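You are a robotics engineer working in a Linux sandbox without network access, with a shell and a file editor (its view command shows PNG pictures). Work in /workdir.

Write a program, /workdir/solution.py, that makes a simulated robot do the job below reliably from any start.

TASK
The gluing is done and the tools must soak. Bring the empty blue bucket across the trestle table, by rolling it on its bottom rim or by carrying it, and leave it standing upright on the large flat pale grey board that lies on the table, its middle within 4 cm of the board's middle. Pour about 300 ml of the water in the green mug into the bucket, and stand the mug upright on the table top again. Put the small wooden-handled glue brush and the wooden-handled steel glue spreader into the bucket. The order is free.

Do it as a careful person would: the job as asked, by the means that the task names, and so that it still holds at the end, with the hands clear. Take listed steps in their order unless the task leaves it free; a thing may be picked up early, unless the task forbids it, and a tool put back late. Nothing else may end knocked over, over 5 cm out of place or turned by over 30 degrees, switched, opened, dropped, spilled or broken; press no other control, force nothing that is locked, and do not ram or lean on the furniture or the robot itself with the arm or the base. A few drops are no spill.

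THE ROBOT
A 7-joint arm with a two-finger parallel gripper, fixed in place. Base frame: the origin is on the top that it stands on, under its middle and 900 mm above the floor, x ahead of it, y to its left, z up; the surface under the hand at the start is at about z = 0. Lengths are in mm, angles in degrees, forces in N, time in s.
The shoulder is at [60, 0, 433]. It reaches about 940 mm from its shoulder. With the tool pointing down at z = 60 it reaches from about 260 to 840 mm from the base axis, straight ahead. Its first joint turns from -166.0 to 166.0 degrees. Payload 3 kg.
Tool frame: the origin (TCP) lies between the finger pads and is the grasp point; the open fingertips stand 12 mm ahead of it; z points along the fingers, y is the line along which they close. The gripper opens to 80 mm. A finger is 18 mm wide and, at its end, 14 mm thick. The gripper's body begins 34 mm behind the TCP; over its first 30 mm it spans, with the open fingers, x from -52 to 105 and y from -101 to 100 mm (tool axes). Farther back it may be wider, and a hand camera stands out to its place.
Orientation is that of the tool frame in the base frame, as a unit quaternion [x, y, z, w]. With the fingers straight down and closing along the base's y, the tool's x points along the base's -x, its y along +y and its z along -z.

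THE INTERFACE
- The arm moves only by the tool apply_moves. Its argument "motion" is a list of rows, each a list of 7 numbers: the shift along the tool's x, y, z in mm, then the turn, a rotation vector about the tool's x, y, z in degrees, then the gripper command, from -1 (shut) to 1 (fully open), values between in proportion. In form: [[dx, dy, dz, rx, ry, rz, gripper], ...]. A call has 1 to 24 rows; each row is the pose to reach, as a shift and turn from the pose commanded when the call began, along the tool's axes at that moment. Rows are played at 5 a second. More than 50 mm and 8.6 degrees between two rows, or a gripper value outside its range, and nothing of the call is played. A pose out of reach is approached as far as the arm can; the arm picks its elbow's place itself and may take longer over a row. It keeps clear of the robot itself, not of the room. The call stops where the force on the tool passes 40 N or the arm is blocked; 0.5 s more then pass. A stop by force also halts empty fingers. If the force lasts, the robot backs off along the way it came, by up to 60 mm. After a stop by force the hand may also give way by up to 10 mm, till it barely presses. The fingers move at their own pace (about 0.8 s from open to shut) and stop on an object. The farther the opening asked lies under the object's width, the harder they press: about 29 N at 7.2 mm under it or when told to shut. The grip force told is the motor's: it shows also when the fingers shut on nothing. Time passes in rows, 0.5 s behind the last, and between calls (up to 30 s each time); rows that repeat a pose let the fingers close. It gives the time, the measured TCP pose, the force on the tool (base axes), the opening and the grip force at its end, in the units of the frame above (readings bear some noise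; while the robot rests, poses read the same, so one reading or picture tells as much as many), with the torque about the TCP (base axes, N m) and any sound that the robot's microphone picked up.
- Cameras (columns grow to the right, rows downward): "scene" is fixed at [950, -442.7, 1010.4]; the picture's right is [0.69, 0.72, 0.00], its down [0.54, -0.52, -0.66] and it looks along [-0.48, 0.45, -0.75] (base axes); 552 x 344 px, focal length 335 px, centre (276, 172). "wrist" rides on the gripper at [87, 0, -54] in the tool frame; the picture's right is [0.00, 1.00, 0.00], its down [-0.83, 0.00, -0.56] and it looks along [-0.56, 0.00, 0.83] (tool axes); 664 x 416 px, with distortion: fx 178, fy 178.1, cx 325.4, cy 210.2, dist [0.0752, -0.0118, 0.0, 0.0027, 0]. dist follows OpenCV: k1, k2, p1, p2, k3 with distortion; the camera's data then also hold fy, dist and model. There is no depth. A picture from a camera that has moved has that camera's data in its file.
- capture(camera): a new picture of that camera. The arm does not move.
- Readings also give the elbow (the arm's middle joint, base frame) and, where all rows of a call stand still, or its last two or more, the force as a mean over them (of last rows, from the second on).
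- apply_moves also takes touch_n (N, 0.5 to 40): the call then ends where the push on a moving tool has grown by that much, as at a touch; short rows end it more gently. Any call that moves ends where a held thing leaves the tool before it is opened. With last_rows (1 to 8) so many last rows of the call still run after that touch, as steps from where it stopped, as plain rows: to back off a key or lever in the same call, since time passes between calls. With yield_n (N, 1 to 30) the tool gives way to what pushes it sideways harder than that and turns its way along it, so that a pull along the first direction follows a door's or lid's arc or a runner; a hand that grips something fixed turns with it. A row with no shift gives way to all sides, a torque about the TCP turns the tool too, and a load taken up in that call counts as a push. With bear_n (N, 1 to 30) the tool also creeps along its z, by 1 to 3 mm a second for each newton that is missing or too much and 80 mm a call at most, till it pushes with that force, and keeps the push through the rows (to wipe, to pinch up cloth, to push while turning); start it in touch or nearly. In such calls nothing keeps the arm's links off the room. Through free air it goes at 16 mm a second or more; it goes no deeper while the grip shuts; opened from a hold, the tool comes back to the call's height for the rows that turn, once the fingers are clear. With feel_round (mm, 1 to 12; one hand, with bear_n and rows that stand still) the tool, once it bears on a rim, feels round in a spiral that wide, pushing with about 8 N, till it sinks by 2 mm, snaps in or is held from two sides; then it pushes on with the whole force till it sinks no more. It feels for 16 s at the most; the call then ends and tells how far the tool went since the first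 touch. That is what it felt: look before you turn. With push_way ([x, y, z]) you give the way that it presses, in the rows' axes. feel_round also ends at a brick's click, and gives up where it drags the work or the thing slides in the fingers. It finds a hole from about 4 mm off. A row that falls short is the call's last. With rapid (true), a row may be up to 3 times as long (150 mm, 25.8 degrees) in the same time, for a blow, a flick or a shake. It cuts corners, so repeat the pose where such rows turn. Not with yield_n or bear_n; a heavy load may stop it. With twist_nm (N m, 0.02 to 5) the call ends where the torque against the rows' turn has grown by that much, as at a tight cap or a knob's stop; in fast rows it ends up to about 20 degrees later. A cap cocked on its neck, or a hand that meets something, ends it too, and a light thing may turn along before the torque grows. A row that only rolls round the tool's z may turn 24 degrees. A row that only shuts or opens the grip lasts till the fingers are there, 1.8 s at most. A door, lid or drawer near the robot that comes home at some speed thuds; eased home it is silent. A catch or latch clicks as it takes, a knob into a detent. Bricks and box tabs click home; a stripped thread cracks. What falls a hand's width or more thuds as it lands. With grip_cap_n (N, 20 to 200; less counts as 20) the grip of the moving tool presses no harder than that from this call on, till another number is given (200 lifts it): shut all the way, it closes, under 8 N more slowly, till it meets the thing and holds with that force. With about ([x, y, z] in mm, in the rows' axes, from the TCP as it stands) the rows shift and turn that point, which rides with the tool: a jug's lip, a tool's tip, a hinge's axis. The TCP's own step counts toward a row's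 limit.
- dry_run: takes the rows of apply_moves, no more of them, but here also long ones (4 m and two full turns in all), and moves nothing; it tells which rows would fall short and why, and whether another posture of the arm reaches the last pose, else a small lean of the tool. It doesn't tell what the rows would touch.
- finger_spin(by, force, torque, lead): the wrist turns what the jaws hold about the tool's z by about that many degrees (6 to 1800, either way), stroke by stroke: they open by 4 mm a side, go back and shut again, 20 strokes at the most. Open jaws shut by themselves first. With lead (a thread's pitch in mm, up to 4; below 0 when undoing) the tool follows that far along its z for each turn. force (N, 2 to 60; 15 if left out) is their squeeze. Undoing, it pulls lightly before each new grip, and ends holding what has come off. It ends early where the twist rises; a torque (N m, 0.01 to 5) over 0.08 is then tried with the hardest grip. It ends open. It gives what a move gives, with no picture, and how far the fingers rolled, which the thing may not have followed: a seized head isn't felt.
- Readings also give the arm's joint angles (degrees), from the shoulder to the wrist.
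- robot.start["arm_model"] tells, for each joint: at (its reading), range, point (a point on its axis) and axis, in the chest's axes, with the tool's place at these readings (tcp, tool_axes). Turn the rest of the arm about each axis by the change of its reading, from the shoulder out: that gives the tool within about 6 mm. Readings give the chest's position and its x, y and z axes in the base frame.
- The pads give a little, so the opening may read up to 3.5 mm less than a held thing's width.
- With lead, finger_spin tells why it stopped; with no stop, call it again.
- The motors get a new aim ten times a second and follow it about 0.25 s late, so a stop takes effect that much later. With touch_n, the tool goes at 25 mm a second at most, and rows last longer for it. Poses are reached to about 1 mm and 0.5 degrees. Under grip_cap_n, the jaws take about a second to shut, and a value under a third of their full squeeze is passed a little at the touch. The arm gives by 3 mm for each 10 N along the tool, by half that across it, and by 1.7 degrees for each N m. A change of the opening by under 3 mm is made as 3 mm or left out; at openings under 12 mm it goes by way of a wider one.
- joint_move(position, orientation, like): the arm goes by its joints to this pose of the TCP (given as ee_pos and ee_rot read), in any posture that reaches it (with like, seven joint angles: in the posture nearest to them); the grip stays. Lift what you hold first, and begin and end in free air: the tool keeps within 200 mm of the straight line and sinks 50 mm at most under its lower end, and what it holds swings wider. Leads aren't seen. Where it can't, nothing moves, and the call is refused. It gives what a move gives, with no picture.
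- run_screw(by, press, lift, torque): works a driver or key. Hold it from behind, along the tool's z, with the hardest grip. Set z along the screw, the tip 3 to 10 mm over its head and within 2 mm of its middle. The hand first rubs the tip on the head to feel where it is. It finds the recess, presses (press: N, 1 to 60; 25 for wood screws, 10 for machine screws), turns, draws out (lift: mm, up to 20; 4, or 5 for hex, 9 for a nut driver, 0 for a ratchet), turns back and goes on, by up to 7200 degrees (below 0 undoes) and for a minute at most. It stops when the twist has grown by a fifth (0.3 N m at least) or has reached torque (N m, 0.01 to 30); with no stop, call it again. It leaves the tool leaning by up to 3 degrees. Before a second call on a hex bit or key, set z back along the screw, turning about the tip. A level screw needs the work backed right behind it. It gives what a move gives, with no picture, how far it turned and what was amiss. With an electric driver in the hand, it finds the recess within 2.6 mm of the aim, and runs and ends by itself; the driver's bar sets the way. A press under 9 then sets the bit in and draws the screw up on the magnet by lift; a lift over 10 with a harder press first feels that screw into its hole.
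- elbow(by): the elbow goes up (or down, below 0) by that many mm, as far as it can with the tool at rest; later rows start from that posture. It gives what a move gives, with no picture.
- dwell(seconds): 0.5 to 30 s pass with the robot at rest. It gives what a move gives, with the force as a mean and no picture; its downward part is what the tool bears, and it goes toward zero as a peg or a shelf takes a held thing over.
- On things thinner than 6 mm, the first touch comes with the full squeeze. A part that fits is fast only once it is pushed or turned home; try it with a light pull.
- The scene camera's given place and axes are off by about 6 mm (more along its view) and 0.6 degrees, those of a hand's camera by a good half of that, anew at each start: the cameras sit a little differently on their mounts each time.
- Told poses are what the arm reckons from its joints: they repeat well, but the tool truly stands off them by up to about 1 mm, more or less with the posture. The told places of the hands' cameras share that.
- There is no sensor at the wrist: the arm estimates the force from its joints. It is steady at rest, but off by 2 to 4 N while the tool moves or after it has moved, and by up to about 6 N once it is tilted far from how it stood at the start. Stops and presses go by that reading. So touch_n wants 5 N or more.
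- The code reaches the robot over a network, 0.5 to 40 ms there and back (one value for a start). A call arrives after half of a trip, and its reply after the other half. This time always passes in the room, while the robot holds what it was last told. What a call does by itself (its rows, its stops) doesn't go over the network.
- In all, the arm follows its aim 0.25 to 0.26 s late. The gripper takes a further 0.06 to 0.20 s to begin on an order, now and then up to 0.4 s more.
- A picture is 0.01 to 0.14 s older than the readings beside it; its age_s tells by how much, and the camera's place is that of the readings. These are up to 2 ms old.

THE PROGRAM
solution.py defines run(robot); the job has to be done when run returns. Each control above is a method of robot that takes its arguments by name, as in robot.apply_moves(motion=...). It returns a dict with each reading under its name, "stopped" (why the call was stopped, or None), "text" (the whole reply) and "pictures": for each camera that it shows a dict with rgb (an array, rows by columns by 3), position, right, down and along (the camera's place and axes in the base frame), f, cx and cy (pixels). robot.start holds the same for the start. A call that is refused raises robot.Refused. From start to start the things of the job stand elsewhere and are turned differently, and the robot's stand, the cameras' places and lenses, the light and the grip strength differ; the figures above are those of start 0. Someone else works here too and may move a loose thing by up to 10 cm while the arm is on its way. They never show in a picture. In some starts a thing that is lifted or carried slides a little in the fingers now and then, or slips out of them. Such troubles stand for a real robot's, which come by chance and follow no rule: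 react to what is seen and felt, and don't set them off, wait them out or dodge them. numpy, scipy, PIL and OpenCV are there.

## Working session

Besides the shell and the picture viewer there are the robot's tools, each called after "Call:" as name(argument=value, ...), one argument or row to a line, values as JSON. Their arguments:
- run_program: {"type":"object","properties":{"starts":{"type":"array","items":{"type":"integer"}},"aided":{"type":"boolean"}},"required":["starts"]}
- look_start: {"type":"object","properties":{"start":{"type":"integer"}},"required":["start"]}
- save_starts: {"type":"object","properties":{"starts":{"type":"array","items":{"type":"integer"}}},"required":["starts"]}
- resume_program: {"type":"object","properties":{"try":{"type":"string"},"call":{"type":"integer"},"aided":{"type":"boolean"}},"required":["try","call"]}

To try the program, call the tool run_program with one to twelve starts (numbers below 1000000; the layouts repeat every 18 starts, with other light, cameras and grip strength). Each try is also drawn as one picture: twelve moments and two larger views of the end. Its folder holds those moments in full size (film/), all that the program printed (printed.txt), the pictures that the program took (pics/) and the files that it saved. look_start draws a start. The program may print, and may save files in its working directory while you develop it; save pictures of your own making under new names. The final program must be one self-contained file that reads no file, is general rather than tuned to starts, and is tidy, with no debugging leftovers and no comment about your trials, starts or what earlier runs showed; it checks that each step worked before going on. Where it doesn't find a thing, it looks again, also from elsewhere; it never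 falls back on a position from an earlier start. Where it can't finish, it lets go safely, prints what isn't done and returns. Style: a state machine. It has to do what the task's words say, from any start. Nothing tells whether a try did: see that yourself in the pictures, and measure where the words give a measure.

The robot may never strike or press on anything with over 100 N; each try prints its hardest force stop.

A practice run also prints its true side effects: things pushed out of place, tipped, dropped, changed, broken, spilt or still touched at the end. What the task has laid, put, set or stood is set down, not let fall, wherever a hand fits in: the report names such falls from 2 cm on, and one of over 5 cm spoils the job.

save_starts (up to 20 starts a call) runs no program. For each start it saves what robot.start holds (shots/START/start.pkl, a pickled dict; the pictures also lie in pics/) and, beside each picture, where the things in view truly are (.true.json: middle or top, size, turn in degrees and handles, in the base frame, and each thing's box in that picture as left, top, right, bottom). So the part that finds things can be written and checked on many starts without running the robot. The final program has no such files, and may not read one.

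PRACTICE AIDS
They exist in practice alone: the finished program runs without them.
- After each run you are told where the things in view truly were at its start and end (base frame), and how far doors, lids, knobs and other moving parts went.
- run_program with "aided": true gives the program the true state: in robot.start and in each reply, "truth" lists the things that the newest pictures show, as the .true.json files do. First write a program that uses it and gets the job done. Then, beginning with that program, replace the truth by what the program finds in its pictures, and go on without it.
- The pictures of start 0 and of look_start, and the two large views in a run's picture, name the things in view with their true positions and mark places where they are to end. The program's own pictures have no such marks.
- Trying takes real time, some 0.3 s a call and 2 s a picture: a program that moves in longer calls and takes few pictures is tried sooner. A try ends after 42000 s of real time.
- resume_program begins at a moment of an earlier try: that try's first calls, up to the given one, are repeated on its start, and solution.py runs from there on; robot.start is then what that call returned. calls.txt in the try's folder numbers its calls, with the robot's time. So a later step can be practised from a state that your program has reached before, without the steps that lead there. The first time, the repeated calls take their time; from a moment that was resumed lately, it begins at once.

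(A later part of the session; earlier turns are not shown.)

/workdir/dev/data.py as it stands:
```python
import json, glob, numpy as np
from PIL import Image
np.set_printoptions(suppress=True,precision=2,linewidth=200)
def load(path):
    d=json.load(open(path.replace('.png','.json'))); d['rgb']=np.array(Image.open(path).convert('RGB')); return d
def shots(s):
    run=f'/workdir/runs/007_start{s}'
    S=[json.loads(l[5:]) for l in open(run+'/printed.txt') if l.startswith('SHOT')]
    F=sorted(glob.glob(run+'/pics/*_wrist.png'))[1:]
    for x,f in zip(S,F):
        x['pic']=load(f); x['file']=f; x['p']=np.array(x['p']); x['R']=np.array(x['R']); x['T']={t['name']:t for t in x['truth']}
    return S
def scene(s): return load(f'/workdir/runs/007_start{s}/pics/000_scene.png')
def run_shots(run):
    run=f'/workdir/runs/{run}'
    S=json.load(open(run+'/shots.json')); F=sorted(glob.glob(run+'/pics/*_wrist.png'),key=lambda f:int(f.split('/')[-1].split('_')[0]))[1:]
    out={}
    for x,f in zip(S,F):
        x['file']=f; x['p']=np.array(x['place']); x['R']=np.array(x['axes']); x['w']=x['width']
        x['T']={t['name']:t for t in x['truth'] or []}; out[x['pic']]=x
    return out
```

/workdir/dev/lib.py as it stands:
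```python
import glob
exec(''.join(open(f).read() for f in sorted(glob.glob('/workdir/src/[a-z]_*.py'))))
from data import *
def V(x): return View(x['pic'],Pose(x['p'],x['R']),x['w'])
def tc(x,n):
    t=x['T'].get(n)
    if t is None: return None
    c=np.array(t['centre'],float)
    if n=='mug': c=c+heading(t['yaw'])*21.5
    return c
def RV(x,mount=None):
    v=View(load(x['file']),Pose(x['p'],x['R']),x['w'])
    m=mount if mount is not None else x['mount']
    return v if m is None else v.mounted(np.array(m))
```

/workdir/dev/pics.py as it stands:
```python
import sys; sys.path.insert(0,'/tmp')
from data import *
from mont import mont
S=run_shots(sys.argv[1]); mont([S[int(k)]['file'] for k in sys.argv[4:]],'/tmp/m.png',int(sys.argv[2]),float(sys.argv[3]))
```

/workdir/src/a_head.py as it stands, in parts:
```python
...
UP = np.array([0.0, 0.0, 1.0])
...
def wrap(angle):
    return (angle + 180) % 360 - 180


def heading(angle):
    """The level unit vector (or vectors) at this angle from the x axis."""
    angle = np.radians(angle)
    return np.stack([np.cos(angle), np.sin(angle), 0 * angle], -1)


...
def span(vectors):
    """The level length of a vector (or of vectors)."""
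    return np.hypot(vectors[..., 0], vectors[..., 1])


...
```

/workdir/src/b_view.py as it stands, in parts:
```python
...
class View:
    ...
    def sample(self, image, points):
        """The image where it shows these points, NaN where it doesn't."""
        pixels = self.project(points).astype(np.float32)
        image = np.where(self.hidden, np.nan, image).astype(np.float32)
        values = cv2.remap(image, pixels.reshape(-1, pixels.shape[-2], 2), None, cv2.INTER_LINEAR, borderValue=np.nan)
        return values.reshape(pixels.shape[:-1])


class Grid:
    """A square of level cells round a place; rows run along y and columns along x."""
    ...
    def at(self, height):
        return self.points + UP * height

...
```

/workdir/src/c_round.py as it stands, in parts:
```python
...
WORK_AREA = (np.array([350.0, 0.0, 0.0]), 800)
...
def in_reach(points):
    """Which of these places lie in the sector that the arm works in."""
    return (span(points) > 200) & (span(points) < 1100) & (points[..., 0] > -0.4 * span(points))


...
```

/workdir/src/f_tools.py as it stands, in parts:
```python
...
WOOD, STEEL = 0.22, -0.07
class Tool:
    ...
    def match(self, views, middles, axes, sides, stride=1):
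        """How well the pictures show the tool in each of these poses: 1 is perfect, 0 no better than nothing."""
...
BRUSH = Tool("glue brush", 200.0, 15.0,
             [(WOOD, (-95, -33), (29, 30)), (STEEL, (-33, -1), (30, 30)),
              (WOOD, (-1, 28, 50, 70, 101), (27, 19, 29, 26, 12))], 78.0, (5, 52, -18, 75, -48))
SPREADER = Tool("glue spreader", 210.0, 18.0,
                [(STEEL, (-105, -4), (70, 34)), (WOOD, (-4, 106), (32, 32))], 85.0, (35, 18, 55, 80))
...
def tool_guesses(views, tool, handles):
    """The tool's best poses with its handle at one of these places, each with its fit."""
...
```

```bash
cd /workdir && cat > dev/lg.sh <<'E'
#!/bin/bash
# lg.sh run from_call to_call [width]
grep -a '^\[' /workdir/runs/$1/log.txt | awk -v a=$2 -v b=$3 '{match($0,/c[0-9]+\]/); n=substr($0,RSTART+1,RLENGTH-2)+0; if(n>=a&&n<=b) print}' | grep -v " rank 1 " | sed -E 's/capture \{.camera.: .(\w+).\} (pic [0-9]+).*/\1 \2/; s/apply_moves/mv/; s/joint_move 0/jm/; s/\{\} //; s/stopped in row ([0-9]+): the force on the tool changed by as much as was asked.*/TOUCH row \1/; s/ +/ /g' | cut -c1-${4:-150}
E
python3 - <<'P'
import pickle
st=pickle.load(open('/workdir/shots/1/start.pkl','rb'))
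print(st['arm_model']['range'])
P
dev/lg.sh 010_start2 330 500 140 | head -5; dev/lg.sh 010_start2 185 260 150
```

```text
[[-164.0, 164.0], [-99.0, 99.0], [-164.0, 164.0], [6.0, 174.0], [-164.0, 164.0], [-33.0, 179.0], [-209.0, 119.0]]
[ 359.9 c185] wrist pic 60
[ 359.9 c185] before laying glue brush true [130.0, 420.0, 442.0] yaw -100.0 tilt 82 [130.8 419.1 520.3]
[ 365.1 c186] jm -> [ 375.8 -123.9 499.8] w 25.5 F [-0.4 2.5 -1.6] q [-11 -20 0 128 -17 102 -29] 
[ 367.8 c187] mv 11 -> [ 375.8 -125.9 195.4] w 25.5 F [-0.3 1.6 -2. ] q [-12 10 -2 146 -22 57 -16] 
[ 372.4 c188] mv 20 -> [536.9 -66. 62.7] w 25.5 F [-1.6 1.7 -1.1] q [ -5 46 2 109 -17 60 -10] 
[ 376.2 c189] mv 16 {'touch_n': 8} -> [544.3 -63.3 16. ] w 25.5 F [-0.3 1.8 0.1] q [ -5 54 1 103 -17 59 -10] 
[ 377.5 c190] mv 3 -> [544.5 -63.3 15.7] w 46.5 F [0.2 1.7 0.8] q [ -5 53 1 104 -17 58 -10] 
[ 379.0 c191] mv 5 -> [543.6 -63.4 85.6] w 46.5 F [ 0. 2.1 -4. ] q [ -5 43 2 109 -16 62 -11] 
[ 380.1 c192] mv 3 -> [543.9 -63.4 85.5] w 46.5 F [-0.1 2.2 -3.9] q [ -5 43 2 109 -16 62 -11] 
[ 382.8 c193] mv 11 -> [543.5 -62.1 400.2] w 46.5 F [-0.1 0.8 -3.2] q [ -5 12 3 106 -13 96 -19] 
[ 382.8 c193] STATE survey
[ 384.3 c194] mv 3 -> [543.5 -62.1 399.9] w 80.1 F [-0.4 1. -2.9] q [ -5 12 3 106 -13 96 -19] 
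[ 386.3 c195] jm -> [ 400.9 -402. 542.8] w 80.1 F [ 0.2 -0.7 -1.1] q [-44 5 -6 93 -1 99 -4] 
[ 386.3 c196] wrist pic 61
[ 388.7 c197] jm -> [558.7 98.9 542.6] w 80.1 F [ 0.7 0.1 -1.5] q [-10 2 22 97 0 98 2] 
[ 388.7 c198] wrist pic 62
[ 391.6 c199] jm -> [239.5 514.4 543. ] w 80.1 F [ 0.2 1.2 -0.5] q [ 63 9 8 89 0 100 6] 
[ 391.6 c200] wrist pic 63
[ 391.6 c200] find_round bucket => [132.5 465. 0. ] (0.2s)
[ 391.6 c200] find_round mug => [376. 123. 0.] (0.2s)
[ 391.6 c200] handle_bearing => 156.00 (0.0s)
[ 391.6 c200] find_tools => {glue spreader: ([625.8 194.1 0. ], 53.00), glue brush: ([469.8 -89.1 0. ], 20.00)} (2.5s)
[ 391.6 c201] scene pic 64
[ 391.6 c201] find_round jar => [ 742. -291. 0.] (0.2s)
[ 391.6 c201] STATE inspect_bucket
[ 396.8 c202] jm -> [132.2 464.9 428.1] w 80.1 F [1.7 1.2 0.2] q [ 72 -13 9 133 2 60 -15] 
[ 396.8 c203] wrist pic 65
[ 396.8 c203] find_round bucket => [138. 466.3 0. ] (0.1s)
[ 396.8 c203] STATE grip_tool
[ 396.8 c203] rank 192 -> 91 (35, 0, 0, 0) q [ 19. 8. 2. 99. -0. 74. -32.] (0.1s)
[ 396.8 c203] rank 104 -> 39 ([ 290. -150. 0.], 300) q [-40. -14. -4. 122. 9. 106. 16.] (0.1s)
[ 396.8 c203] rank 39 -> 3 ([500. 210. 0.], 80) q [ 13. -22. 1. 132. 0. 71. -66.] (0.1s)
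[ 400.3 c204] jm -> [623.4 215.9 499.7] w 80.1 F [ 1.5 0.7 -1.5] q [ 20 8 0 99 0 74 -32] 
[ 402.6 c205] mv 3 -> [624.1 214.7 499.7] w 45.9 F [ 1.6 0.8 -1.7] q [ 20 8 0 99 0 74 -32] 
[ 405.5 c206] mv 12 -> [647.3 221.2 144.6] w 45.9 F [ 0.4 0.3 -1.1] q [ 20 38 1 108 -1 33 -32] 
[ 405.5 c207] wrist pic 66
[ 405.5 c207] find_tools => {glue spreader: ([629.1 194.8 0. ], 52.80)} (0.4s)
[ 407.5 c208] mv 4 -> [649.7 222.8 53.8] w 45.9 F [0.3 0. 0.3] q [ 20 51 1 102 -2 27 -31] 
[ 407.5 c209] wrist pic 67
[ 407.5 c209] find_tools => {glue spreader: ([631.9 195.9 0. ], 53.00)} (0.4s)
[ 408.7 c210] mv 1 -> [652.5 224.4 44.5] w 45.9 F [ 0.8 0.8 -1. ] q [ 20 53 1 101 -2 26 -31] 
[ 410.6 c211] mv 7 {'touch_n': 8} -> [652.9 223.4 13.7] w 45.9 F [ 0.9 0.8 -0.1] q [ 20 57 1 98 -2 25 -31] 
[ 412.5 c212] mv 5 -> [652.9 223.4 13.8] w 29.4 F [ 1.1 1. -0.2] q [ 20 57 1 98 -2 25 -31] 
[ 412.5 c213] wrist pic 68
[ 415.3 c214] mv 11 -> [653.1 223.7 143.9] w 29.4 F [ 1. 0.1 -2.1] q [ 19 40 2 107 -2 34 -31] 
[ 415.3 c214] STATE ferry_tool
[ 415.3 c214] rank 104 -> 39 ([ 290. -150. 0.], 300) q [-40. -14. -4. 122. 9. 106. 16.] (0.1s)
[ 415.3 c214] rank 39 -> 3 ([500. 210. 0.], 80) q [ 13. -22. 1. 132. 0. 71. -66.] (0.1s)
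[ 415.3 c215] wrist pic 69
[ 415.3 c215] before laying glue spreader true [631.0, 195.0, 139.0] yaw 53.0 tilt 0 [653.1 223.7 143.9]
[ 418.7 c216] mv 13 -> [624.4 211.8 499.8] w 29.4 F [ 0.4 0.6 -2.8] q [ 17 8 4 98 -1 74 -32] 
[ 420.3 c217] jm -> [481.1 106.5 500. ] w 29.4 F [ 1.4 0. -1.8] q [ 15 -22 0 132 0 71 -66] 
[ 423.2 c218] mv 12 -> [483.3 107.2 153.9] w 29.4 F [ 0.5 1.6 -1.3] q [ 14 17 0 148 0 15 -66] 
[ 427.5 c219] mv 19 -> [505.3 240. 50.4] w 29.4 F [ 0.1 0.6 -1.1] q [ 28 40 0 129 -2 10 -50] 
[ 430.6 c220] mv 13 {'touch_n': 8} -> [506.5 244.3 13.2] w 29.4 F [ 1.2 0.7 -0.7] q [ 28 47 0 125 -2 8 -50] 
[ 432.2 c221] mv 3 -> [506.6 244.5 12.8] w 45.4 F [1.2 0.7 0. ] q [ 28 47 0 125 -2 8 -50] 
[ 433.7 c222] mv 5 -> [505.6 244.4 82.7] w 45.4 F [ 1. 0.5 -0.9] q [ 27 35 1 131 -2 14 -50] 
[ 433.7 c222] STATE survey
[ 436.4 c223] mv 11 -> [505. 243.4 399.9] w 45.4 F [ 1.7 1.8 -0.9] q [ 24 -5 4 129 0 56 -52] 
[ 437.9 c224] mv 3 -> [505.1 243.4 399.9] w 79.5 F [ 1.6 1.8 -0.6] q [ 24 -5 4 129 0 56 -52] 
[ 440.1 c225] jm -> [239.3 514.6 543.1] w 79.5 F [ 1.7 2.1 -1.4] q [ 59 9 12 88 0 100 7] 
[ 440.1 c226] wrist pic 70
[ 443.2 c227] jm -> [559. 99.8 543. ] w 79.5 F [-0.2 0.9 -1.8] q [ 25 2 -14 97 1 98 1] 
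[ 443.2 c228] wrist pic 71
[ 446.7 c229] jm -> [ 401.6 -401. 542.8] w 79.5 F [ 0.9 1.1 -1.2] q [-43 5 -6 93 -1 99 -5] 
[ 446.7 c230] wrist pic 72
[ 446.7 c230] find_round bucket => [132.5 465. 0. ] (0.1s)
[ 446.7 c230] find_round mug => [375. 122.5 0. ] (0.1s)
[ 446.7 c230] handle_bearing => 152.00 (0.0s)
[ 446.7 c230] find_tools => {glue spreader: ([498.2 207.1 0. ], 79.52), glue brush: ([469.6 -89.2 0. ], 19.36)} (2.5s)
[ 446.7 c231] scene pic 73
[ 446.7 c231] find_round jar => [ 742. -291. 0.] (0.2s)
[ 446.7 c231] STATE inspect_bucket
[ 453.8 c232] jm -> [132.8 464.9 427.7] w 79.5 F [ 1.2 -0.3 -1.6] q [ 71 -13 9 134 3 59 -15] 
[ 453.8 c233] wrist pic 74
[ 453.8 c233] find_round bucket => [138. 466.3 0. ] (0.1s)
[ 453.8 c233] STATE grip_tool
[ 456.8 c234] jm -> [512.7 291.6 499.8] w 79.5 F [ 0.6 2.4 -0.7] q [ 40 14 2 90 -22 105 -38] 
[ 459.0 c235] mv 3 -> [513.3 290.6 499.7] w 45.4 F [ 0.7 2.6 -0.7] q [ 40 14 2 90 -22 105 -38] 
[ 461.9 c236] mv 12 -> [514.8 290.1 147.7] w 45.4 F [ 0.4 2.5 -0.9] q [ 38 39 2 105 -26 67 -23] 
[ 461.9 c237] wrist pic 75
[ 461.9 c237] find_tools => {glue spreader: ([500.5 209.5 0. ], 79.36)} (0.3s)
[ 463.7 c238] mv 4 -> [516. 293.1 56.8] w 45.4 F [ 0.1 2.3 -0.8] q [ 38 52 1 99 -27 62 -21] 
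[ 463.7 c239] wrist pic 76
[ 463.7 c239] find_tools => {glue spreader: ([501.1 209. 0. ], 79.52)} (0.4s)
[ 464.8 c240] mv 1 -> [516.8 292.4 47.1] w 45.4 F [-0.7 3. -0.6] q [ 38 53 1 98 -27 61 -20] 
[ 466.7 c241] mv 7 {'touch_n': 8} -> [515.9 292.7 16.2] w 45.4 F [0. 2.9 0. ] q [ 38 57 1 95 -27 60 -20] 
[ 468.7 c242] mv 5 -> [515.9 292.7 16.1] w 30.0 F [0.1 3. 0. ] q [ 38 57 1 95 -27 60 -20] 
[ 468.7 c243] wrist pic 77
[ 471.4 c244] mv 11 -> [516.6 292.1 148. ] w 30.0 F [ 0.3 2.3 -3. ] q [ 37 40 2 104 -26 68 -23] 
[ 471.4 c244] STATE soak_tool
[ 471.4 c244] rank 24 -> 22 None q [ 46. -16. 5. 121. 0. 82. -9.] (0.0s)
[ 474.6 c245] mv 13 -> [515.7 291.8 499.7] w 30.0 F [ 0. 3.4 -2. ] q [ 37 15 5 89 -23 106 -38] 
[ 476.2 c246] jm -> [337.6 348.1 517.7] w 30.0 F [ 1.1 1. -1.6] q [ 45 -16 6 121 0 82 -9] 
[ 476.2 c247] wrist pic 78
[ 476.2 c247] outline_fit bucket => (0.96, [138.7 462.7 8. ]) (0.1s)
[ 476.2 c247] tool_in_hand glue spreader true [301.0, 286.0, 471.0] yaw 60.0 tilt 28 => (0.94, [143.6 0. 129.9], 48.00) (0.1s)
[ 476.2 c247] rank 36 -> 19 260 q [ 74. 5. 7. 99. -0. 119. -179.] (0.0s)
[ 481.2 c248] jm -> [131.5 421.5 519.9] w 30.0 F [ 0.3 2.2 -3.2] q [ 70 5 11 99 0 119 -179] 
[ 481.2 c249] wrist pic 79
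[ 481.2 c249] tool_in_hand glue spreader true [134.0, 432.0, 434.0] yaw -102.0 tilt 78 => (0.66, [136.9 0. 142. ], 45.20) (0.1s)
[ 484.2 c250] mv 12 -> [130.7 422.9 353.7] w 30.0 F [-0.4 2.3 -1.4] q [ 68 12 13 115 -1 96 -178] 
[ 489.6 c251] mv 24 {'touch_n': 7} -> [131. 422.5 235.7] w 30.0 F [-0.2 1.8 -1.7] q [ 71 22 10 119 -3 81 -177] 
[ 491.9 c252] mv 9 {'touch_n': 7} -> [131.5 422.4 201.9] w 30.0 F [-0.3 2.4 0. ] q [ 70 26 10 119 -4 77 -177] TOUCH row 9
[ 492.6 c253] mv 1 -> [131.4 422.6 201.9] w 30.0 F [-0.6 2. 2.9] q [ 70 26 10 119 -4 77 -177] 
[ 494.5 c254] mv 3 -> [131.4 422.6 201.8] w 52.1 F [ 0.1 2.5 -0.6] q [ 70 26 10 119 -4 77 -177] 
[ 498.2 c255] mv 16 -> [131.4 421.7 352.3] w 52.1 F [-0.5 3. -1.5] q [ 68 12 13 115 -2 96 -178] 
[ 499.9 c256] mv 6 -> [131.7 421.4 520.6] w 52.1 F [ 0.1 2.7 -2.7] q [ 66 5 15 99 0 119 -179] 
[ 499.9 c256] STATE survey
[ 501.5 c257] mv 3 -> [131.7 421.4 520.4] w 80.1 F [-0.2 2.9 -2.2] q [ 66 5 15 99 0 119 -179] 
[ 506.5 c258] jm -> [239.8 514.4 542.6] w 80.1 F [-0.2 0.6 -1.4] q [ 65 9 6 88 1 100 6] 
[ 506.5 c259] wrist pic 80
[ 509.6 c260] jm -> [558.8 99.5 542.7] w 80.1 F [ 0.3 0.3 -1.7] q [18 2 -7 97 1 98 1] 
```

```bash
cd /workdir/dev && python3 - <<'P'
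from lib import *
S=run_shots('010_start1')
for trio in ((1,2,3),(9,10,11),(15,16,17),(21,22,23)):
    vs=[RV(S[k]) for k in trio if k in S]
    print(trio,[S[k]['state'] for k in trio if k in S])
    grid = Grid(*WORK_AREA, 8)
    layers = np.array([view.sample(view.tool_warmth, grid.at(10)) for view in vs])
    wooden = ((layers > 0.55 * WOOD) & (layers < 1.6 * WOOD)).sum(0) > 0.4 * np.maximum(np.isfinite(layers).sum(0), 1)
    handles = grid.points[ndimage.binary_opening(wooden, np.ones((2, 2))) & in_reach(grid.points)]
    print(len(handles))
    for t in (BRUSH,SPREADER):
        print(t.name,[(round(f,2),l.middle[:2].round().tolist(),round(l.yaw)) for f,_,l in tool_guesses(vs,t,handles[:2500])])
print(S[1]['T']['glue spreader'],S[1]['T']['glue brush'])
P
grep -a find_tools ../runs/010_start1/log.txt | cut -c1-170
```

```text
(1, 2, 3) ['survey', 'survey', 'survey']
514
glue brush [(np.float64(0.53), [804.0, 114.0], 97), (np.float64(0.53), [804.0, 114.0], 97), (np.float64(0.25), [807.0, 83.0], 277), (np.float64(0.25), [807.0, 83.0], 277), (np.float64(0.11), [497.0, 367.0], 313)]
glue spreader [(np.float64(0.67), [566.0, 294.0], 134), (np.float64(0.63), [790.0, 215.0], 277), (np.float64(0.67), [567.0, 294.0], 135), (np.float64(0.63), [791.0, 215.0], 277), (np.float64(0.66), [499.0, 369.0], 309)]
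(9, 10, 11) ['survey', 'survey', 'survey']
516
glue brush [(np.float64(0.73), [798.0, 112.0], 97), (np.float64(0.73), [798.0, 111.0], 97), (np.float64(0.4), [802.0, 81.0], 277), (np.float64(0.4), [802.0, 81.0], 277), (np.float64(0.15), [190.0, -704.0], -1)]
glue spreader [(np.float64(0.75), [785.0, 212.0], 277), (np.float64(0.75), [785.0, 212.0], 276), (np.float64(0.7), [562.0, 289.0], 133), (np.float64(0.74), [781.0, 211.0], 281), (np.float64(0.7), [563.0, 289.0], 134)]
(15, 16, 17) ['survey', 'survey', 'survey']
499
glue brush [(np.float64(0.76), [798.0, 111.0], 97), (np.float64(0.76), [798.0, 111.0], 97), (np.float64(0.41), [802.0, 80.0], 277), (np.float64(0.41), [803.0, 80.0], 277), (np.float64(0.68), [799.0, 111.0], 101)]
glue spreader [(np.float64(0.77), [785.0, 211.0], 277), (np.float64(0.77), [785.0, 211.0], 276), (np.float64(0.75), [781.0, 211.0], 281), (np.float64(0.69), [564.0, 288.0], 133), (np.float64(0.7), [496.0, 364.0], 311)]
(21, 22, 23) ['survey', 'survey', 'survey']
500
glue brush [(np.float64(0.74), [798.0, 111.0], 97), (np.float64(0.74), [798.0, 111.0], 97), (np.float64(0.4), [802.0, 80.0], 277), (np.float64(0.4), [802.0, 80.0], 277), (np.float64(0.14), [494.0, 363.0], 312)]
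glue spreader [(np.float64(0.76), [785.0, 212.0], 276), (np.float64(0.76), [786.0, 212.0], 276), (np.float64(0.7), [564.0, 288.0], 133), (np.float64(0.74), [781.0, 211.0], 281), (np.float64(0.7), [564.0, 288.0], 134)]
{'name': 'glue spreader', 'centre': [566.0, 291.0, 9.0], 'size': [210.0, 70.0, 18.0], 'yaw': 134.0, 'tilt': 0, 'foot_top_z': [0.0, 18.0]} {'name': 'glue brush', 'centre': [803.0, 115.0, 8.0], 'size': [200.0, 30.0, 15.0], 'yaw': 97.0, 'tilt': 0, 'foot_top_z': [0.0, 15.0]}
[   8.7 c7]   find_tools  => {glue spreader: ([566.1 293.5   0. ], 133.96), glue brush: ([803.8 114.3   0. ], 96.52)} (3.1s)
[  38.2 c25]   find_tools  => {glue spreader: ([784.6 211.6   0. ], 277.00)} (2.9s)
[  57.9 c39]   find_tools  => {glue spreader: ([785.3 211.3   0. ], 276.48)} (2.7s)
[  77.3 c53]   find_tools  => {glue spreader: ([785.4 211.6   0. ], 276.28)} (2.9s)
[  96.3 c67]   find_tools  => {glue spreader: ([785.3 211.3   0. ], 276.48)} (2.9s)
[ 114.8 c81]   find_tools  => {glue spreader: ([785.8 211.5   0. ], 276.00)} (2.9s)
[ 133.1 c95]   find_tools  => {glue spreader: ([784.5 210.8   0. ], 276.24)} (3.0s)
[ 152.4 c109]   find_tools  => {glue spreader: ([785.1 211.2   0. ], 276.52)} (2.8s)
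[ 170.7 c123]   find_tools  => {glue spreader: ([784.  212.5   0. ], 276.72)} (2.6s)
[ 188.5 c137]   find_tools  => {glue spreader: ([785.1 211.6   0. ], 276.04)} (2.6s)
[ 205.5 c151]   find_tools  => {glue spreader: ([784.4 212.5   0. ], 276.52)} (2.9s)
[ 223.0 c165]   find_tools  => {glue spreader: ([785.2 211.3   0. ], 276.00)} (2.8s)
```

```bash
cd /workdir/dev && cat /tmp/mont.py; cp /tmp/mont.py . ; python3 pics.py 010_start1 2 1.2 9 10 11 13
```

```text
import sys
from PIL import Image
def mont(files,out,cols,scale=1):
    ims=[Image.open(f).convert('RGB') for f in files]
    w=int(max(i.width for i in ims)*scale);h=int(max(i.height for i in ims)*scale)
    rows=(len(ims)+cols-1)//cols
    M=Image.new('RGB',(w*cols,h*rows))
    for k,i in enumerate(ims):
        M.paste(i.resize((int(i.width*scale),int(i.height*scale)),Image.LANCZOS),((k%cols)*w,(k//cols)*h))
    M.save(out)
if __name__=='__main__':
    mont(sys.argv[4:],sys.argv[1],int(sys.argv[2]),float(sys.argv[3]))
```

View /tmp/m.png

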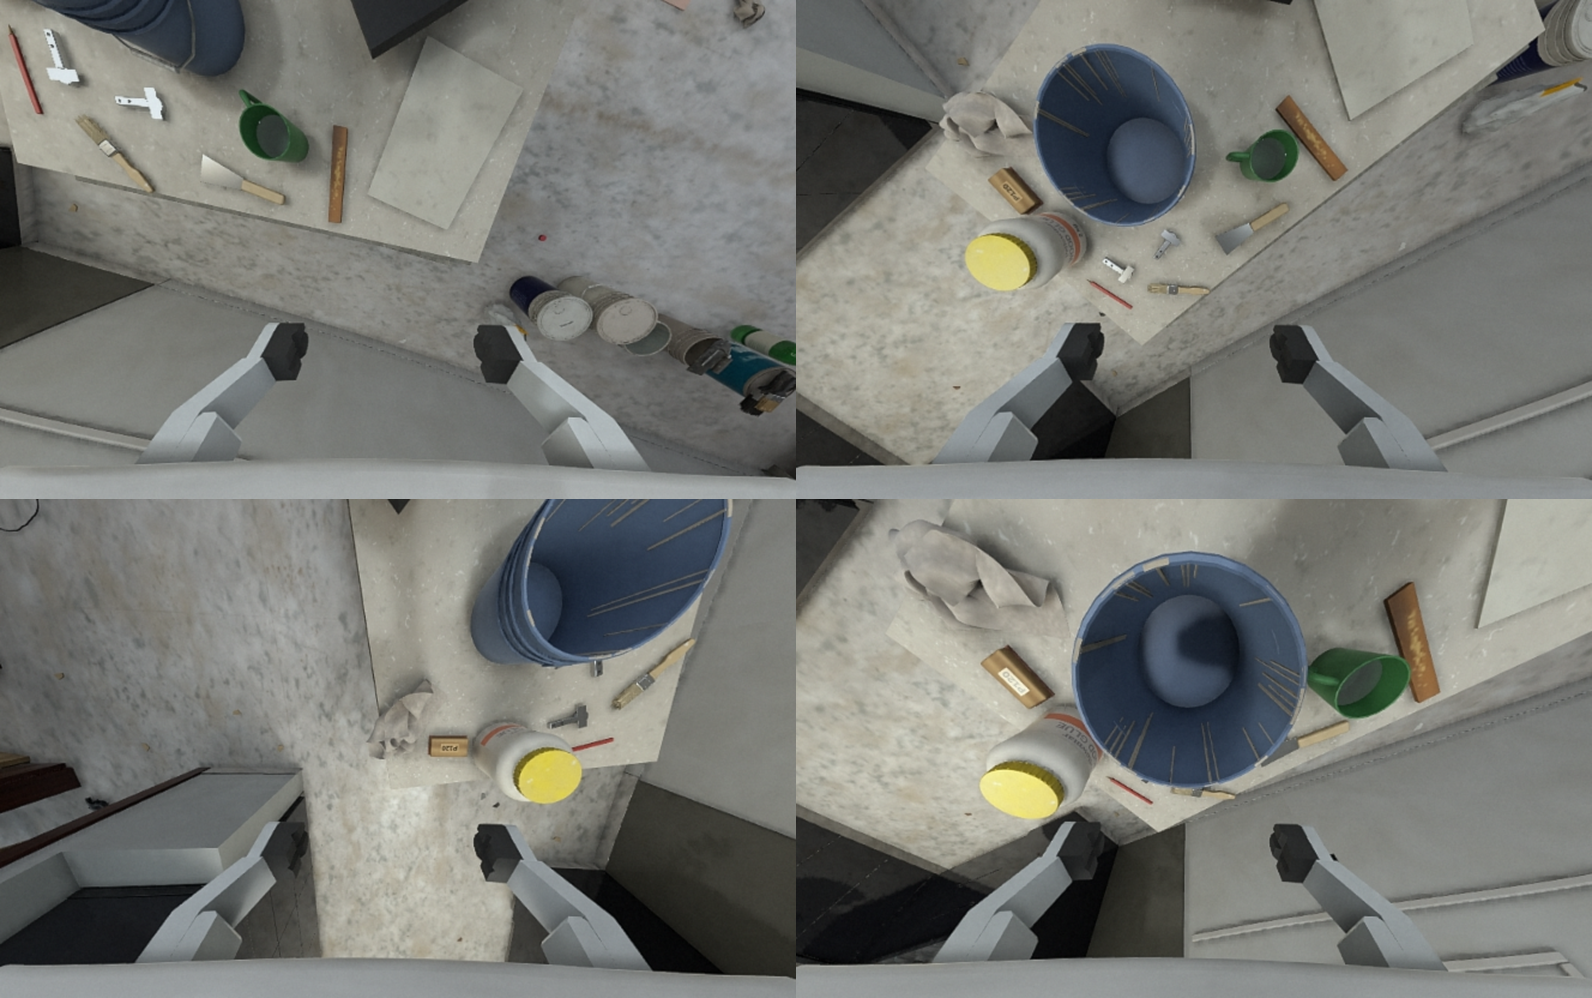

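```bash
cd /workdir/dev && cat t16.py; cat > t18.py <<'P'
from lib import *
import sys,pickle
def standout(tool,views,l):
    st=np.linspace(-tool.length/2+12,-tool.length/2+62,8)[:,None]
    half=(35 if tool is SPREADER else 15)
    ax,sd=heading(l.yaw),heading(l.yaw+90)
    def band(v,offs):
        p=np.array([l.middle+UP*4+st*ax+o*sd for o in offs]); x=v.sample(v.light,p)
        return np.nanmedian(x) if np.isfinite(x).mean()>0.5 else np.nan
    out=[]
    for v in views:
        i=band(v,np.linspace(-half*.5,half*.5,5)); a=band(v,half+np.array([6,10,14])); b=band(v,-half-np.array([6,10,14]))
        out.append(np.nan if np.isnan(i+a+b) else max(min(i-a,i-b),min(a-i,b-i)))
    return np.array(out)
sets=[]
for run in sorted(glob.glob('/workdir/runs/0[01][890]_start*')):
    run=run.split('/')[-1]
    try: S=run_shots(run)
    except Exception: continue
    ks=[k for k in S if S[k]['state']=='survey']
    trios=[(k,k+1,k+2) for k in ks if k-1 not in ks and k+2 in ks]
    if run=='010_start1': trios=trios[:2]
    for t in trios[:5]: sets.append((run,t,[S[k] for k in t]))
for s in range(18,27):
    S=shots(s); sets.append((f's{s}',(0,1,2),S[:3]))
res=[]
for run,t,xs in sets:
    vs=[RV(x) if 'mount' in x else V(x) for x in xs]
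    T={}
    for x in xs: T.update(x['T'])
    grid = Grid(*WORK_AREA, 8)
    layers = np.array([view.sample(view.tool_warmth, grid.at(10)) for view in vs])
    wooden = ((layers > 0.55 * WOOD) & (layers < 1.6 * WOOD)).sum(0) > 0.4 * np.maximum(np.isfinite(layers).sum(0), 1)
    handles = grid.points[ndimage.binary_opening(wooden, np.ones((2, 2))) & in_reach(grid.points)][:2500]
    for tool in (BRUSH,SPREADER):
        tr=T.get(tool.name); seen=[]
        for f,_,l in tool_guesses(vs,tool,handles):
            if f<0.3 or any(span(l.middle-m)<10 for m in seen): continue
            seen.append(l.middle)
            ok=tr is not None and span(l.middle-np.array(tr['centre']))<20 and abs(wrap(l.yaw-tr['yaw']))<12
            res.append((run,t,tool.name,ok,f,standout(tool,vs,l)))
pickle.dump(res,open('/tmp/res18.pkl','wb'))
P
timeout 570 python3 t18.py 2>&1 | tail -5; python3 - <<'P'
import pickle,numpy as np
np.set_printoptions(precision=2,suppress=True)
R=pickle.load(open('/tmp/res18.pkl','rb'))
for name in ('glue spreader','glue brush'):
    for ok in (True,False):
        r=[x for x in R if x[2]==name and x[3]==ok]
        f=np.array([x[4] for x in r]); m=np.array([np.nanmax(np.r_[x[5],-1]) for x in r]); a=np.array([np.nanmean(np.r_[np.minimum(x[5],.3)]) if np.isfinite(x[5]).any() else -1 for x in r])
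        print(name,ok,len(r),'fit',np.percentile(f,[0,10,50,90,100]),'max',np.percentile(m,[0,10,50,90,100]),'mean',np.percentile(a,[0,10,50,90,100]))
for x in R:
    m=np.nanmax(np.r_[x[5],-1])
    if (x[3] and (m<0.15 or x[4]<0.6)) or (not x[3] and m>0.08 and x[4]>0.45): print(x[0],x[1][0],x[2],x[3],round(x[4],2),x[5])
P
```

```text
from lib import *
cases=[('008_start1',119),('008_start17',111)]
ims=[]
for run,k in cases:
    x=run_shots(run)[k]; v=RV(x); t=x['T']['glue brush']; tool=BRUSH
    ax=heading(t['yaw'])*np.cos(np.radians(t['tilt']))+UP*np.sin(np.radians(t['tilt'])); side=heading(t['yaw']+90); up=np.cross(ax,side)
    c=np.array(t['centre'])
    print('true middle in hand',(c-x['p'])@x['R'],'slant',np.degrees(np.arctan2(*(-ax@x['R'])[[0,2]])),'tip',(c-100*ax-x['p'])@x['R'])
    print(tool_in_hand(v,tool,78,54))
    im=cv2.resize(load(x['file'])['rgb'],None,fx=2,fy=2)[:,400:900].copy()
    for h,col in ((7.5,(255,0,0)),):
      for s_,w in ((-95,29),(-33,30),(-1,30),(28,19),(50,29),(70,26),(101,12)):
        for sg in(-1,1):
            p=v.project(c+ax*s_+side*sg*w/2+up*h)*2+0.5; cv2.circle(im,(int(p[0]-400),int(p[1])),3,col,-1)
    ims.append(im)
    w=np.clip((cv2.resize(v.tool_warmth,None,fx=2,fy=2)[:,400:900]+0.1)*500,0,255); ims.append(np.dstack([np.nan_to_num(w).astype(np.uint8)]*3)[:,100:400])
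Image.fromarray(np.hstack(ims)).save('/tmp/m.png')
glue spreader True 56 fit [0.54 0.69 0.87 0.91 0.92] max [-0.01  0.17  0.35  0.46  0.54] mean [-0.11  0.08  0.19  0.23  0.3 ]
glue spreader False 65 fit [0.54 0.63 0.76 0.85 0.86] max [-1.   -0.01  0.02  0.04  0.4 ] mean [-1.   -0.02  0.01  0.02  0.14]
glue brush True 56 fit [0.32 0.42 0.75 0.82 0.88] max [-0.02  0.05  0.09  0.18  0.24] mean [-0.09 -0.04  0.06  0.12  0.16]
glue brush False 68 fit [0.3  0.32 0.42 0.48 0.52] max [-0.03 -0.01  0.04  0.15  0.32] mean [-0.08 -0.04  0.    0.06  0.11]
008_start0 1 glue brush True 0.79 [ 0.01 -0.12 -0.12]
008_start0 16 glue brush True 0.77 [-0.02 -0.1  -0.14]
008_start0 31 glue brush True 0.77 [-0.12 -0.09  0.05]
008_start0 46 glue brush True 0.4 [-0.01 -0.11  0.1 ]
008_start0 46 glue spreader True 0.55 [-0.06 -0.19 -0.01]
008_start0 144 glue brush True 0.39 [-0.02 -0.11  0.05]
008_start0 144 glue spreader True 0.54 [-0.12 -0.2  -0.01]
008_start1 1 glue brush True 0.49 [-0.09  0.19  0.19]
008_start1 9 glue brush True 0.43 [-0.01  0.11  0.17]
008_start1 18 glue brush True 0.49 [-0.01  0.14  0.16]
008_start17 1 glue brush True 0.66 [-0.02  0.02  0.03]
008_start17 10 glue brush True 0.75 [ 0.08  0.13 -0.01]
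008_start17 21 glue brush True 0.74 [ 0.09 -0.   -0.02]
008_start17 30 glue brush True 0.74 [0.06 0.01 0.03]
008_start17 39 glue brush True 0.75 [ 0.05  0.03 -0.02]
008_start2 1 glue brush True 0.77 [0.04 0.06 0.07]
008_start2 16 glue brush True 0.75 [0.09 0.07 0.06]
008_start2 33 glue brush True 0.75 [0.07 0.06 0.05]
008_start2 48 glue brush True 0.75 [0.08 0.07 0.02]
008_start2 63 glue brush True 0.75 [0.09 0.06 0.05]
010_start0 1 glue brush True 0.79 [ 0.05 -0.09 -0.11]
010_start0 13 glue brush True 0.78 [-0.13 -0.1   0.05]
010_start0 28 glue brush True 0.78 [-0.11 -0.12  0.07]
010_start0 37 glue brush True 0.85 [0.06 0.05 0.08]
010_start0 47 glue brush True 0.42 [ 0.24 -0.03   nan]
010_start1 1 glue brush True 0.53 [-0.07  0.16  0.18]
010_start16 1 glue brush True 0.8 [0.06 0.1   nan]
010_start16 13 glue brush True 0.81 [ nan 0.07 0.04]
010_start16 28 glue brush True 0.81 [0.04 0.06  nan]
010_start16 28 glue brush False 0.5 [-0.   0.1  nan]
010_start16 35 glue brush True 0.83 [0.05 0.11  nan]
010_start16 35 glue brush False 0.5 [-0.02  0.1    nan]
010_start17 1 glue brush True 0.66 [-0.06  0.04  0.04]
010_start17 13 glue brush True 0.76 [0.08 0.01 0.  ]
010_start17 26 glue brush True 0.76 [0.07 0.09 0.02]
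010_start17 33 glue brush True 0.76 [ 0.07  0.06 -0.01]
010_start17 42 glue brush True 0.87 [0.09 0.08  nan]
010_start2 1 glue brush True 0.76 [0.06 0.06 0.06]
010_start2 13 glue brush True 0.76 [0.09 0.04 0.05]
010_start2 28 glue brush True 0.74 [0.08 0.08 0.06]
010_start2 39 glue brush True 0.85 [0.09 0.13  nan]
010_start2 50 glue brush True 0.84 [0.12 0.12  nan]
010_start3 1 glue brush True 0.75 [0.08 0.07  nan]
010_start3 13 glue brush True 0.79 [ nan 0.06 0.11]
010_start3 13 glue brush False 0.47 [ nan 0.05 0.12]
010_start3 13 glue spreader False 0.68 [ nan 0.11 0.16]
010_start3 28 glue brush True 0.78 [0.11 0.05  nan]
010_start3 28 glue brush False 0.46 [0.12 0.04  nan]
010_start3 28 glue spreader False 0.67 [0.15 0.11  nan]
010_start3 37 glue brush True 0.81 [0.06 0.11  nan]
010_start3 44 glue brush True 0.81 [0.07 0.12  nan]
s18 0 glue brush True 0.6 [ 0.05 -0.11 -0.05]
s20 0 glue brush True 0.75 [0.06 0.07 0.15]
s21 0 glue brush True 0.73 [0.02 0.09  nan]
s21 0 glue brush False 0.46 [0.03 0.08  nan]
s21 0 glue spreader False 0.67 [ nan 0.14  nan]
s22 0 glue brush True 0.64 [-0.12  0.1   0.12]
s23 0 glue brush True 0.32 [ 0.1  -0.03 -0.04]
s24 0 glue brush True 0.39 [-0.02  0.03 -0.04]
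s25 0 glue brush True 0.41 [-0.01  0.08  0.15]
s25 0 glue spreader False 0.76 [0.4  0.05 0.01]
s26 0 glue brush True 0.51 [0.12 0.08 0.23]
```

```bash
cd /workdir && dev/lg.sh 010_start2 266 330 150 | grep -v "find_round\|scene pic" | head -48; grep -a tool_in_hand runs/010_start*/log.txt | sed -E 's/.*runs.//; s/log.txt//; s/ +/ /g' | cut -c1-170
```

```text
[ 518.9 c266] wrist pic 84
[ 518.9 c266] STATE grip_tool
[ 522.6 c267] jm -> [543.4 -61.5 500.2] w 80.1 F [-0.5 1.3 -1.9] q [ 4 9 -5 95 -13 109 -22] 
[ 524.2 c268] mv 3 -> [543.2 -61.6 500. ] w 45.9 F [-0.8 1.1 -2.2] q [ 4 9 -5 96 -13 109 -22] 
[ 527.8 c269] mv 12 -> [543. -63.8 147. ] w 45.9 F [-1.4 2.1 -2.2] q [ -2 35 -1 112 -14 67 -14] 
[ 527.8 c270] wrist pic 85
[ 527.8 c270] find_tools => {glue brush: ([470.9 -90.1 0. ], 19.52)} (0.2s)
[ 529.4 c271] mv 4 -> [543.9 -63.6 57.5] w 45.9 F [-0.9 2.1 -1.1] q [ -2 47 -2 107 -14 60 -12] 
[ 529.4 c272] wrist pic 86
[ 529.4 c272] find_tools => {glue brush: ([470.4 -90.6 0. ], 19.52)} (0.2s)
[ 530.4 c273] mv 1 -> [544.8 -64.6 47. ] w 45.9 F [-0.6 1.7 -1.7] q [ -2 49 -2 106 -14 60 -12] 
[ 532.3 c274] mv 7 {'touch_n': 8} -> [543.5 -64.4 16.7] w 45.9 F [-1.2 1.7 -0.5] q [ -2 53 -2 104 -14 58 -12] 
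[ 534.2 c275] mv 5 -> [543.6 -64.3 16.9] w 25.5 F [-1. 1.5 -0.2] q [ -2 53 -2 104 -14 58 -12] 
[ 534.2 c276] wrist pic 87
[ 537.0 c277] mv 11 -> [543.1 -64.9 146.8] w 25.5 F [-1.5 1.2 -3.1] q [ -2 35 -2 112 -13 67 -14] 
[ 537.0 c277] STATE soak_tool
[ 537.0 c277] rank 24 -> 22 None q [ 46. -16. 5. 121. 0. 82. -9.] (0.0s)
[ 540.1 c278] mv 13 -> [542.4 -65.3 500.2] w 25.5 F [-0.8 2.7 -3.3] q [ 0 9 -1 95 -13 109 -22] 
[ 542.3 c279] jm -> [337.5 346.8 517.8] w 25.5 F [ 0.3 0.5 -1.1] q [ 44 -16 7 122 1 82 -10] 
[ 542.3 c280] wrist pic 88
[ 542.3 c280] outline_fit bucket => (0.96, [140.9 461. 8. ]) (0.1s)
[ 542.3 c280] tool_in_hand glue brush true [306.0, 293.0, 474.0] yaw 60.0 tilt 28 => (0.93, [138.4 0. 112.4], 54.00) (0.1s)
[ 542.3 c280] rank 36 -> 19 140 q [ 71. -21. 2. 137. 56. 57. -96.] (0.0s)
[ 545.4 c281] jm -> [103.1 491.2 520.5] w 25.5 F [-2.2 -1.3 -3.3] q [ 70 -21 3 137 56 57 -96] 
[ 545.4 c282] wrist pic 89
[ 545.4 c282] tool_in_hand glue brush true [102.0, 492.0, 443.0] yaw 140.0 tilt 84 => (0.52, [134.1 0. 117.1], 49.80) (0.1s)
[ 548.7 c283] mv 13 -> [103.7 490.9 338.9] w 25.5 F [-1.7 -0.1 -2.1] q [ 72 -5 4 145 75 44 -124] 
[ 554.0 c284] mv 24 {'touch_n': 7} -> [102.5 491. 221.2] w 25.5 F [-2.7 -0.8 -1.9] q [ 71 13 6 141 90 41 -144] 
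[ 554.9 c285] mv 9 {'touch_n': 7} -> [103. 491.3 220.6] w 25.5 F [-2.3 -0.3 -1.9] q [ 71 13 6 141 90 41 -144] TOUCH row 2
[ 555.9 c286] mv 9 {'touch_n': 7} -> [103.7 491.4 219.6] w 25.5 F [-2.2 -0.4 -2.4] q [ 71 13 6 141 90 40 -144] TOUCH row 2
[ 556.6 c287] mv 1 -> [103.5 491.4 218.5] w 25.5 F [-2.5 -0.2 -1.1] q [ 71 14 6 141 90 40 -145] 
[ 558.1 c288] mv 3 -> [103.6 491.4 218.4] w 52.4 F [-2.4 -0.2 -0.6] q [ 71 14 6 141 90 40 -145] 
[ 561.3 c289] mv 13 -> [103.6 491.6 338.6] w 52.4 F [-2.1 -0.1 -3.2] q [ 69 -4 6 144 75 44 -123] 
[ 563.9 c290] mv 7 -> [102.5 492.9 519.8] w 52.4 F [-2.2 -0.7 -3.4] q [ 68 -21 5 136 57 58 -97] 
[ 563.9 c290] STATE survey
[ 565.5 c291] mv 3 -> [102.5 493. 519.8] w 80.1 F [-2.2 -0.7 -3.4] q [ 68 -21 5 136 57 58 -97] 
[ 568.6 c292] jm -> [239.3 514.6 542.5] w 80.1 F [-1.4 1.3 -1.1] q [ 61 9 10 89 0 100 6] 
[ 568.6 c293] wrist pic 90
[ 570.9 c294] jm -> [558.8 98. 542.9] w 80.1 F [ 0. 2.1 -1.5] q [ 27 2 -16 97 1 98 1] 
[ 570.9 c295] wrist pic 91
[ 573.8 c296] jm -> [ 400.6 -401.2 542.7] w 80.1 F [-0.1 1.2 -1.6] q [-41 5 -9 93 -1 98 -4] 
[ 573.8 c297] wrist pic 92
[ 573.8 c297] handle_bearing => 156.00 (0.0s)
[ 573.8 c297] find_tools => (0.0s)
[ 573.8 c298] STATE inspect_bucket
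[ 579.0 c299] jm -> [132.1 463.6 427.5] w 80.1 F [ 0.8 0.5 -0.9] q [ 72 -13 9 134 2 59 -15] 
[ 579.0 c300] wrist pic 94
[ 579.0 c300] STATE finish
010_start0/:[ 274.5 c142] tool_in_hand glue brush true [308.0, 310.0, 474.0] yaw 60.0 tilt 29 => (0.87, [130.2 0. 121.6], 44.80) (0.1s)
010_start0/:[ 279.5 c144] tool_in_hand glue brush true [135.0, 450.0, 444.0] yaw -99.0 tilt 75 => (0.43, [131.3 0. 118. ], 44.00) (0.1s)
010_start0/:[ 392.9 c205] tool_in_hand glue spreader true [303.0, 302.0, 473.0] yaw 60.0 tilt 28 => (0.97, [145. 0. 128.6], 51.00) (0.1s)
010_start0/:[ 395.9 c207] tool_in_hand glue spreader true [110.0, 502.0, 436.0] yaw 140.0 tilt 81 => (0.73, [134.3 0. 149.6], 42.00) (0.1s)
010_start0/:[ 399.0 c209] tool_in_hand glue spreader true [304.0, 301.0, 472.0] yaw 60.0 tilt 28 => (0.96, [146.4 0. 127. ], 51.80) (0.1s)
010_start0/:[ 402.1 c211] tool_in_hand glue spreader true [109.0, 503.0, 436.0] yaw 138.0 tilt 82 => (0.73, [138. 0. 144.4], 46.00) (0.1s)
010_start16/:[ 361.5 c195] tool_in_hand glue brush true [336.0, 12.0, 466.0] yaw 0.0 tilt 34 => (0.62, [126.6 0. 121.9], 44.00) (0.1s)
010_start16/:[ 366.8 c197] tool_in_hand glue brush true [370.0, 219.0, 441.0] yaw -141.0 tilt 79 => (0.37, [125. 0. 130.1], 42.80) (0.1s)
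010_start16/:[ 426.3 c230] tool_in_hand glue brush true [335.0, 11.0, 470.0] yaw 0.0 tilt 31 => (0.66, [128.2 0. 120.3], 44.00) (0.1s)
010_start16/:[ 431.6 c232] tool_in_hand glue brush true [372.0, 221.0, 443.0] yaw -140.0 tilt 77 => (0.43, [127.2 0. 129.4], 43.20) (0.1s)
010_start16/:[ 489.9 c263] tool_in_hand glue spreader true [324.0, 11.0, 471.0] yaw 0.0 tilt 28 => (0.85, [132.7 0. 147.4], 38.40) (0.1s)
010_start16/:[ 492.9 c265] tool_in_hand glue spreader true [395.0, 250.0, 438.0] yaw 100.0 tilt 68 => (0.75, [129.8 0. 161. ], 38.00) (0.1s)
010_start17/:[ 297.4 c153] tool_in_hand glue brush true [352.0, 171.0, 473.0] yaw 60.0 tilt 28 => (0.89, [131.5 0. 116.5], 46.80) (0.1s)
010_start17/:[ 302.1 c155] tool_in_hand glue brush true [173.0, 309.0, 443.0] yaw -109.0 tilt 77 => (0.65, [133.3 0. 123. ], 47.00) (0.1s)
010_start17/:[ 416.7 c216] tool_in_hand glue spreader true [349.0, 163.0, 472.0] yaw 60.0 tilt 28 => (0.93, [146.4 0. 123.1], 53.20) (0.1s)
010_start17/:[ 419.3 c218] tool_in_hand glue spreader true [158.0, 372.0, 435.0] yaw 131.0 tilt 83 => (0.65, [146.4 0. 127.2], 50.80) (0.1s)
010_start2/:[ 223.0 c112] tool_in_hand glue brush true [305.0, 292.0, 475.0] yaw 60.0 tilt 28 => (0.92, [139.5 0. 112.9], 52.80) (0.1s)
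010_start2/:[ 228.0 c114] tool_in_hand glue brush true [131.0, 420.0, 442.0] yaw -104.0 tilt 82 => (0.26, [135.4 0. 109.2], 47.00) (0.1s)
010_start2/:[ 288.6 c147] tool_in_hand glue brush true [305.0, 293.0, 474.0] yaw 60.0 tilt 28 => (0.90, [134.4 0. 115.8], 47.60) (0.1s)
010_start2/:[ 293.6 c149] tool_in_hand glue brush true [133.0, 429.0, 442.0] yaw -100.0 tilt 78 => (0.34, [135.6 0. 114.6], 46.80) (0.1s)
010_start2/:[ 354.9 c182] tool_in_hand glue brush true [305.0, 293.0, 474.0] yaw 60.0 tilt 28 => (0.91, [137.7 0. 114.5], 52.40) (0.1s)
010_start2/:[ 359.9 c184] tool_in_hand glue brush true [131.0, 421.0, 442.0] yaw -100.0 tilt 82 => (0.21, [136.6 0. 114.2], 49.80) (0.1s)
010_start2/:[ 476.2 c247] tool_in_hand glue spreader true [301.0, 286.0, 471.0] yaw 60.0 tilt 28 => (0.94, [143.6 0. 129.9], 48.00) (0.1s)
010_start2/:[ 481.2 c249] tool_in_hand glue spreader true [134.0, 432.0, 434.0] yaw -102.0 tilt 78 => (0.66, [136.9 0. 142. ], 45.20) (0.1s)
010_start2/:[ 542.3 c280] tool_in_hand glue brush true [306.0, 293.0, 474.0] yaw 60.0 tilt 28 => (0.93, [138.4 0. 112.4], 54.00) (0.1s)
010_start2/:[ 545.4 c282] tool_in_hand glue brush true [102.0, 492.0, 443.0] yaw 140.0 tilt 84 => (0.52, [134.1 0. 117.1], 49.80) (0.1s)
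010_start3/:[ 314.2 c159] tool_in_hand glue brush true [138.0, 469.0, 472.0] yaw -121.0 tilt 28 => (0.85, [135.7 0. 118.8], 49.00) (0.1s)
010_start3/:[ 316.6 c161] tool_in_hand glue brush true [281.0, 270.0, 442.0] yaw -131.0 tilt 79 => (0.65, [138.8 0. 115.2], 53.00) (0.1s)
010_start3/:[ 379.2 c192] tool_in_hand glue spreader true [141.0, 476.0, 471.0] yaw -120.0 tilt 28 => (0.93, [137.5 0. 144.3], 43.20) (0.1s)
010_start3/:[ 382.1 c194] tool_in_hand glue spreader true [299.0, 317.0, 436.0] yaw 111.0 tilt 73 => (0.57, [135.4 0. 156.6], 43.20) (0.1s)
```

```bash
cd /workdir/dev && python3 - <<'P'
from lib import *
ims=[]
for run in ('010_start2','010_start0','010_start3','010_start16','010_start17'):
    S=run_shots(run); ks=[k for k in S if S[k]['state']=='inspect_bucket']
    row=[]
    for k in ks[-4:]:
        x=S[k]; im=load(x['file'])['rgb'][20:260,205:445]
        row.append(im)
        print(run,k,[(n[5:],t['centre'],t['yaw'],t['tilt']) for n,t in x['T'].items() if n in('glue brush','glue spreader') and t['centre'][2]>15])
    ims.append(np.vstack(row))
Image.fromarray(np.hstack(ims)).resize((1500,1200),Image.LANCZOS).save('/tmp/m.png')
P
```

```text
010_start2 65 []
010_start2 74 []
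010_start2 84 [('spreader', [138.0, 459.0, 56.0], -96.0, 23)]
010_start2 94 [('brush', [100.0, 495.0, 113.0], -94.0, 90), ('spreader', [138.0, 459.0, 56.0], -96.0, 23)]
010_start0 41 []
010_start0 51 [('brush', [143.0, 475.0, 39.0], -97.0, 11)]
010_start0 60 [('brush', [143.0, 475.0, 39.0], -97.0, 11)]
010_start0 72 [('brush', [144.0, 475.0, 38.0], -96.0, 10), ('spreader', [89.0, 493.0, 108.0], -178.0, 64)]
010_start3 41 []
010_start3 48 []
010_start3 58 [('brush', [305.0, 298.0, 35.0], -134.0, 8)]
010_start3 68 [('brush', [305.0, 298.0, 33.0], -134.0, 7), ('spreader', [305.0, 302.0, 57.0], 107.0, 24)]
010_start16 61 []
010_start16 72 []
010_start16 82 [('brush', [392.0, 244.0, 34.0], -132.0, 7)]
010_start16 92 [('brush', [392.0, 244.0, 31.0], -131.0, 6), ('spreader', [397.0, 245.0, 56.0], 105.0, 23)]
010_start17 46 []
010_start17 56 [('brush', [165.0, 286.0, 104.0], -109.0, 61)]
010_start17 65 [('brush', [165.0, 286.0, 104.0], -109.0, 61)]
010_start17 75 [('brush', [172.0, 284.0, 103.0], -121.0, 60), ('spreader', [149.0, 374.0, 105.0], 121.0, 60)]
```

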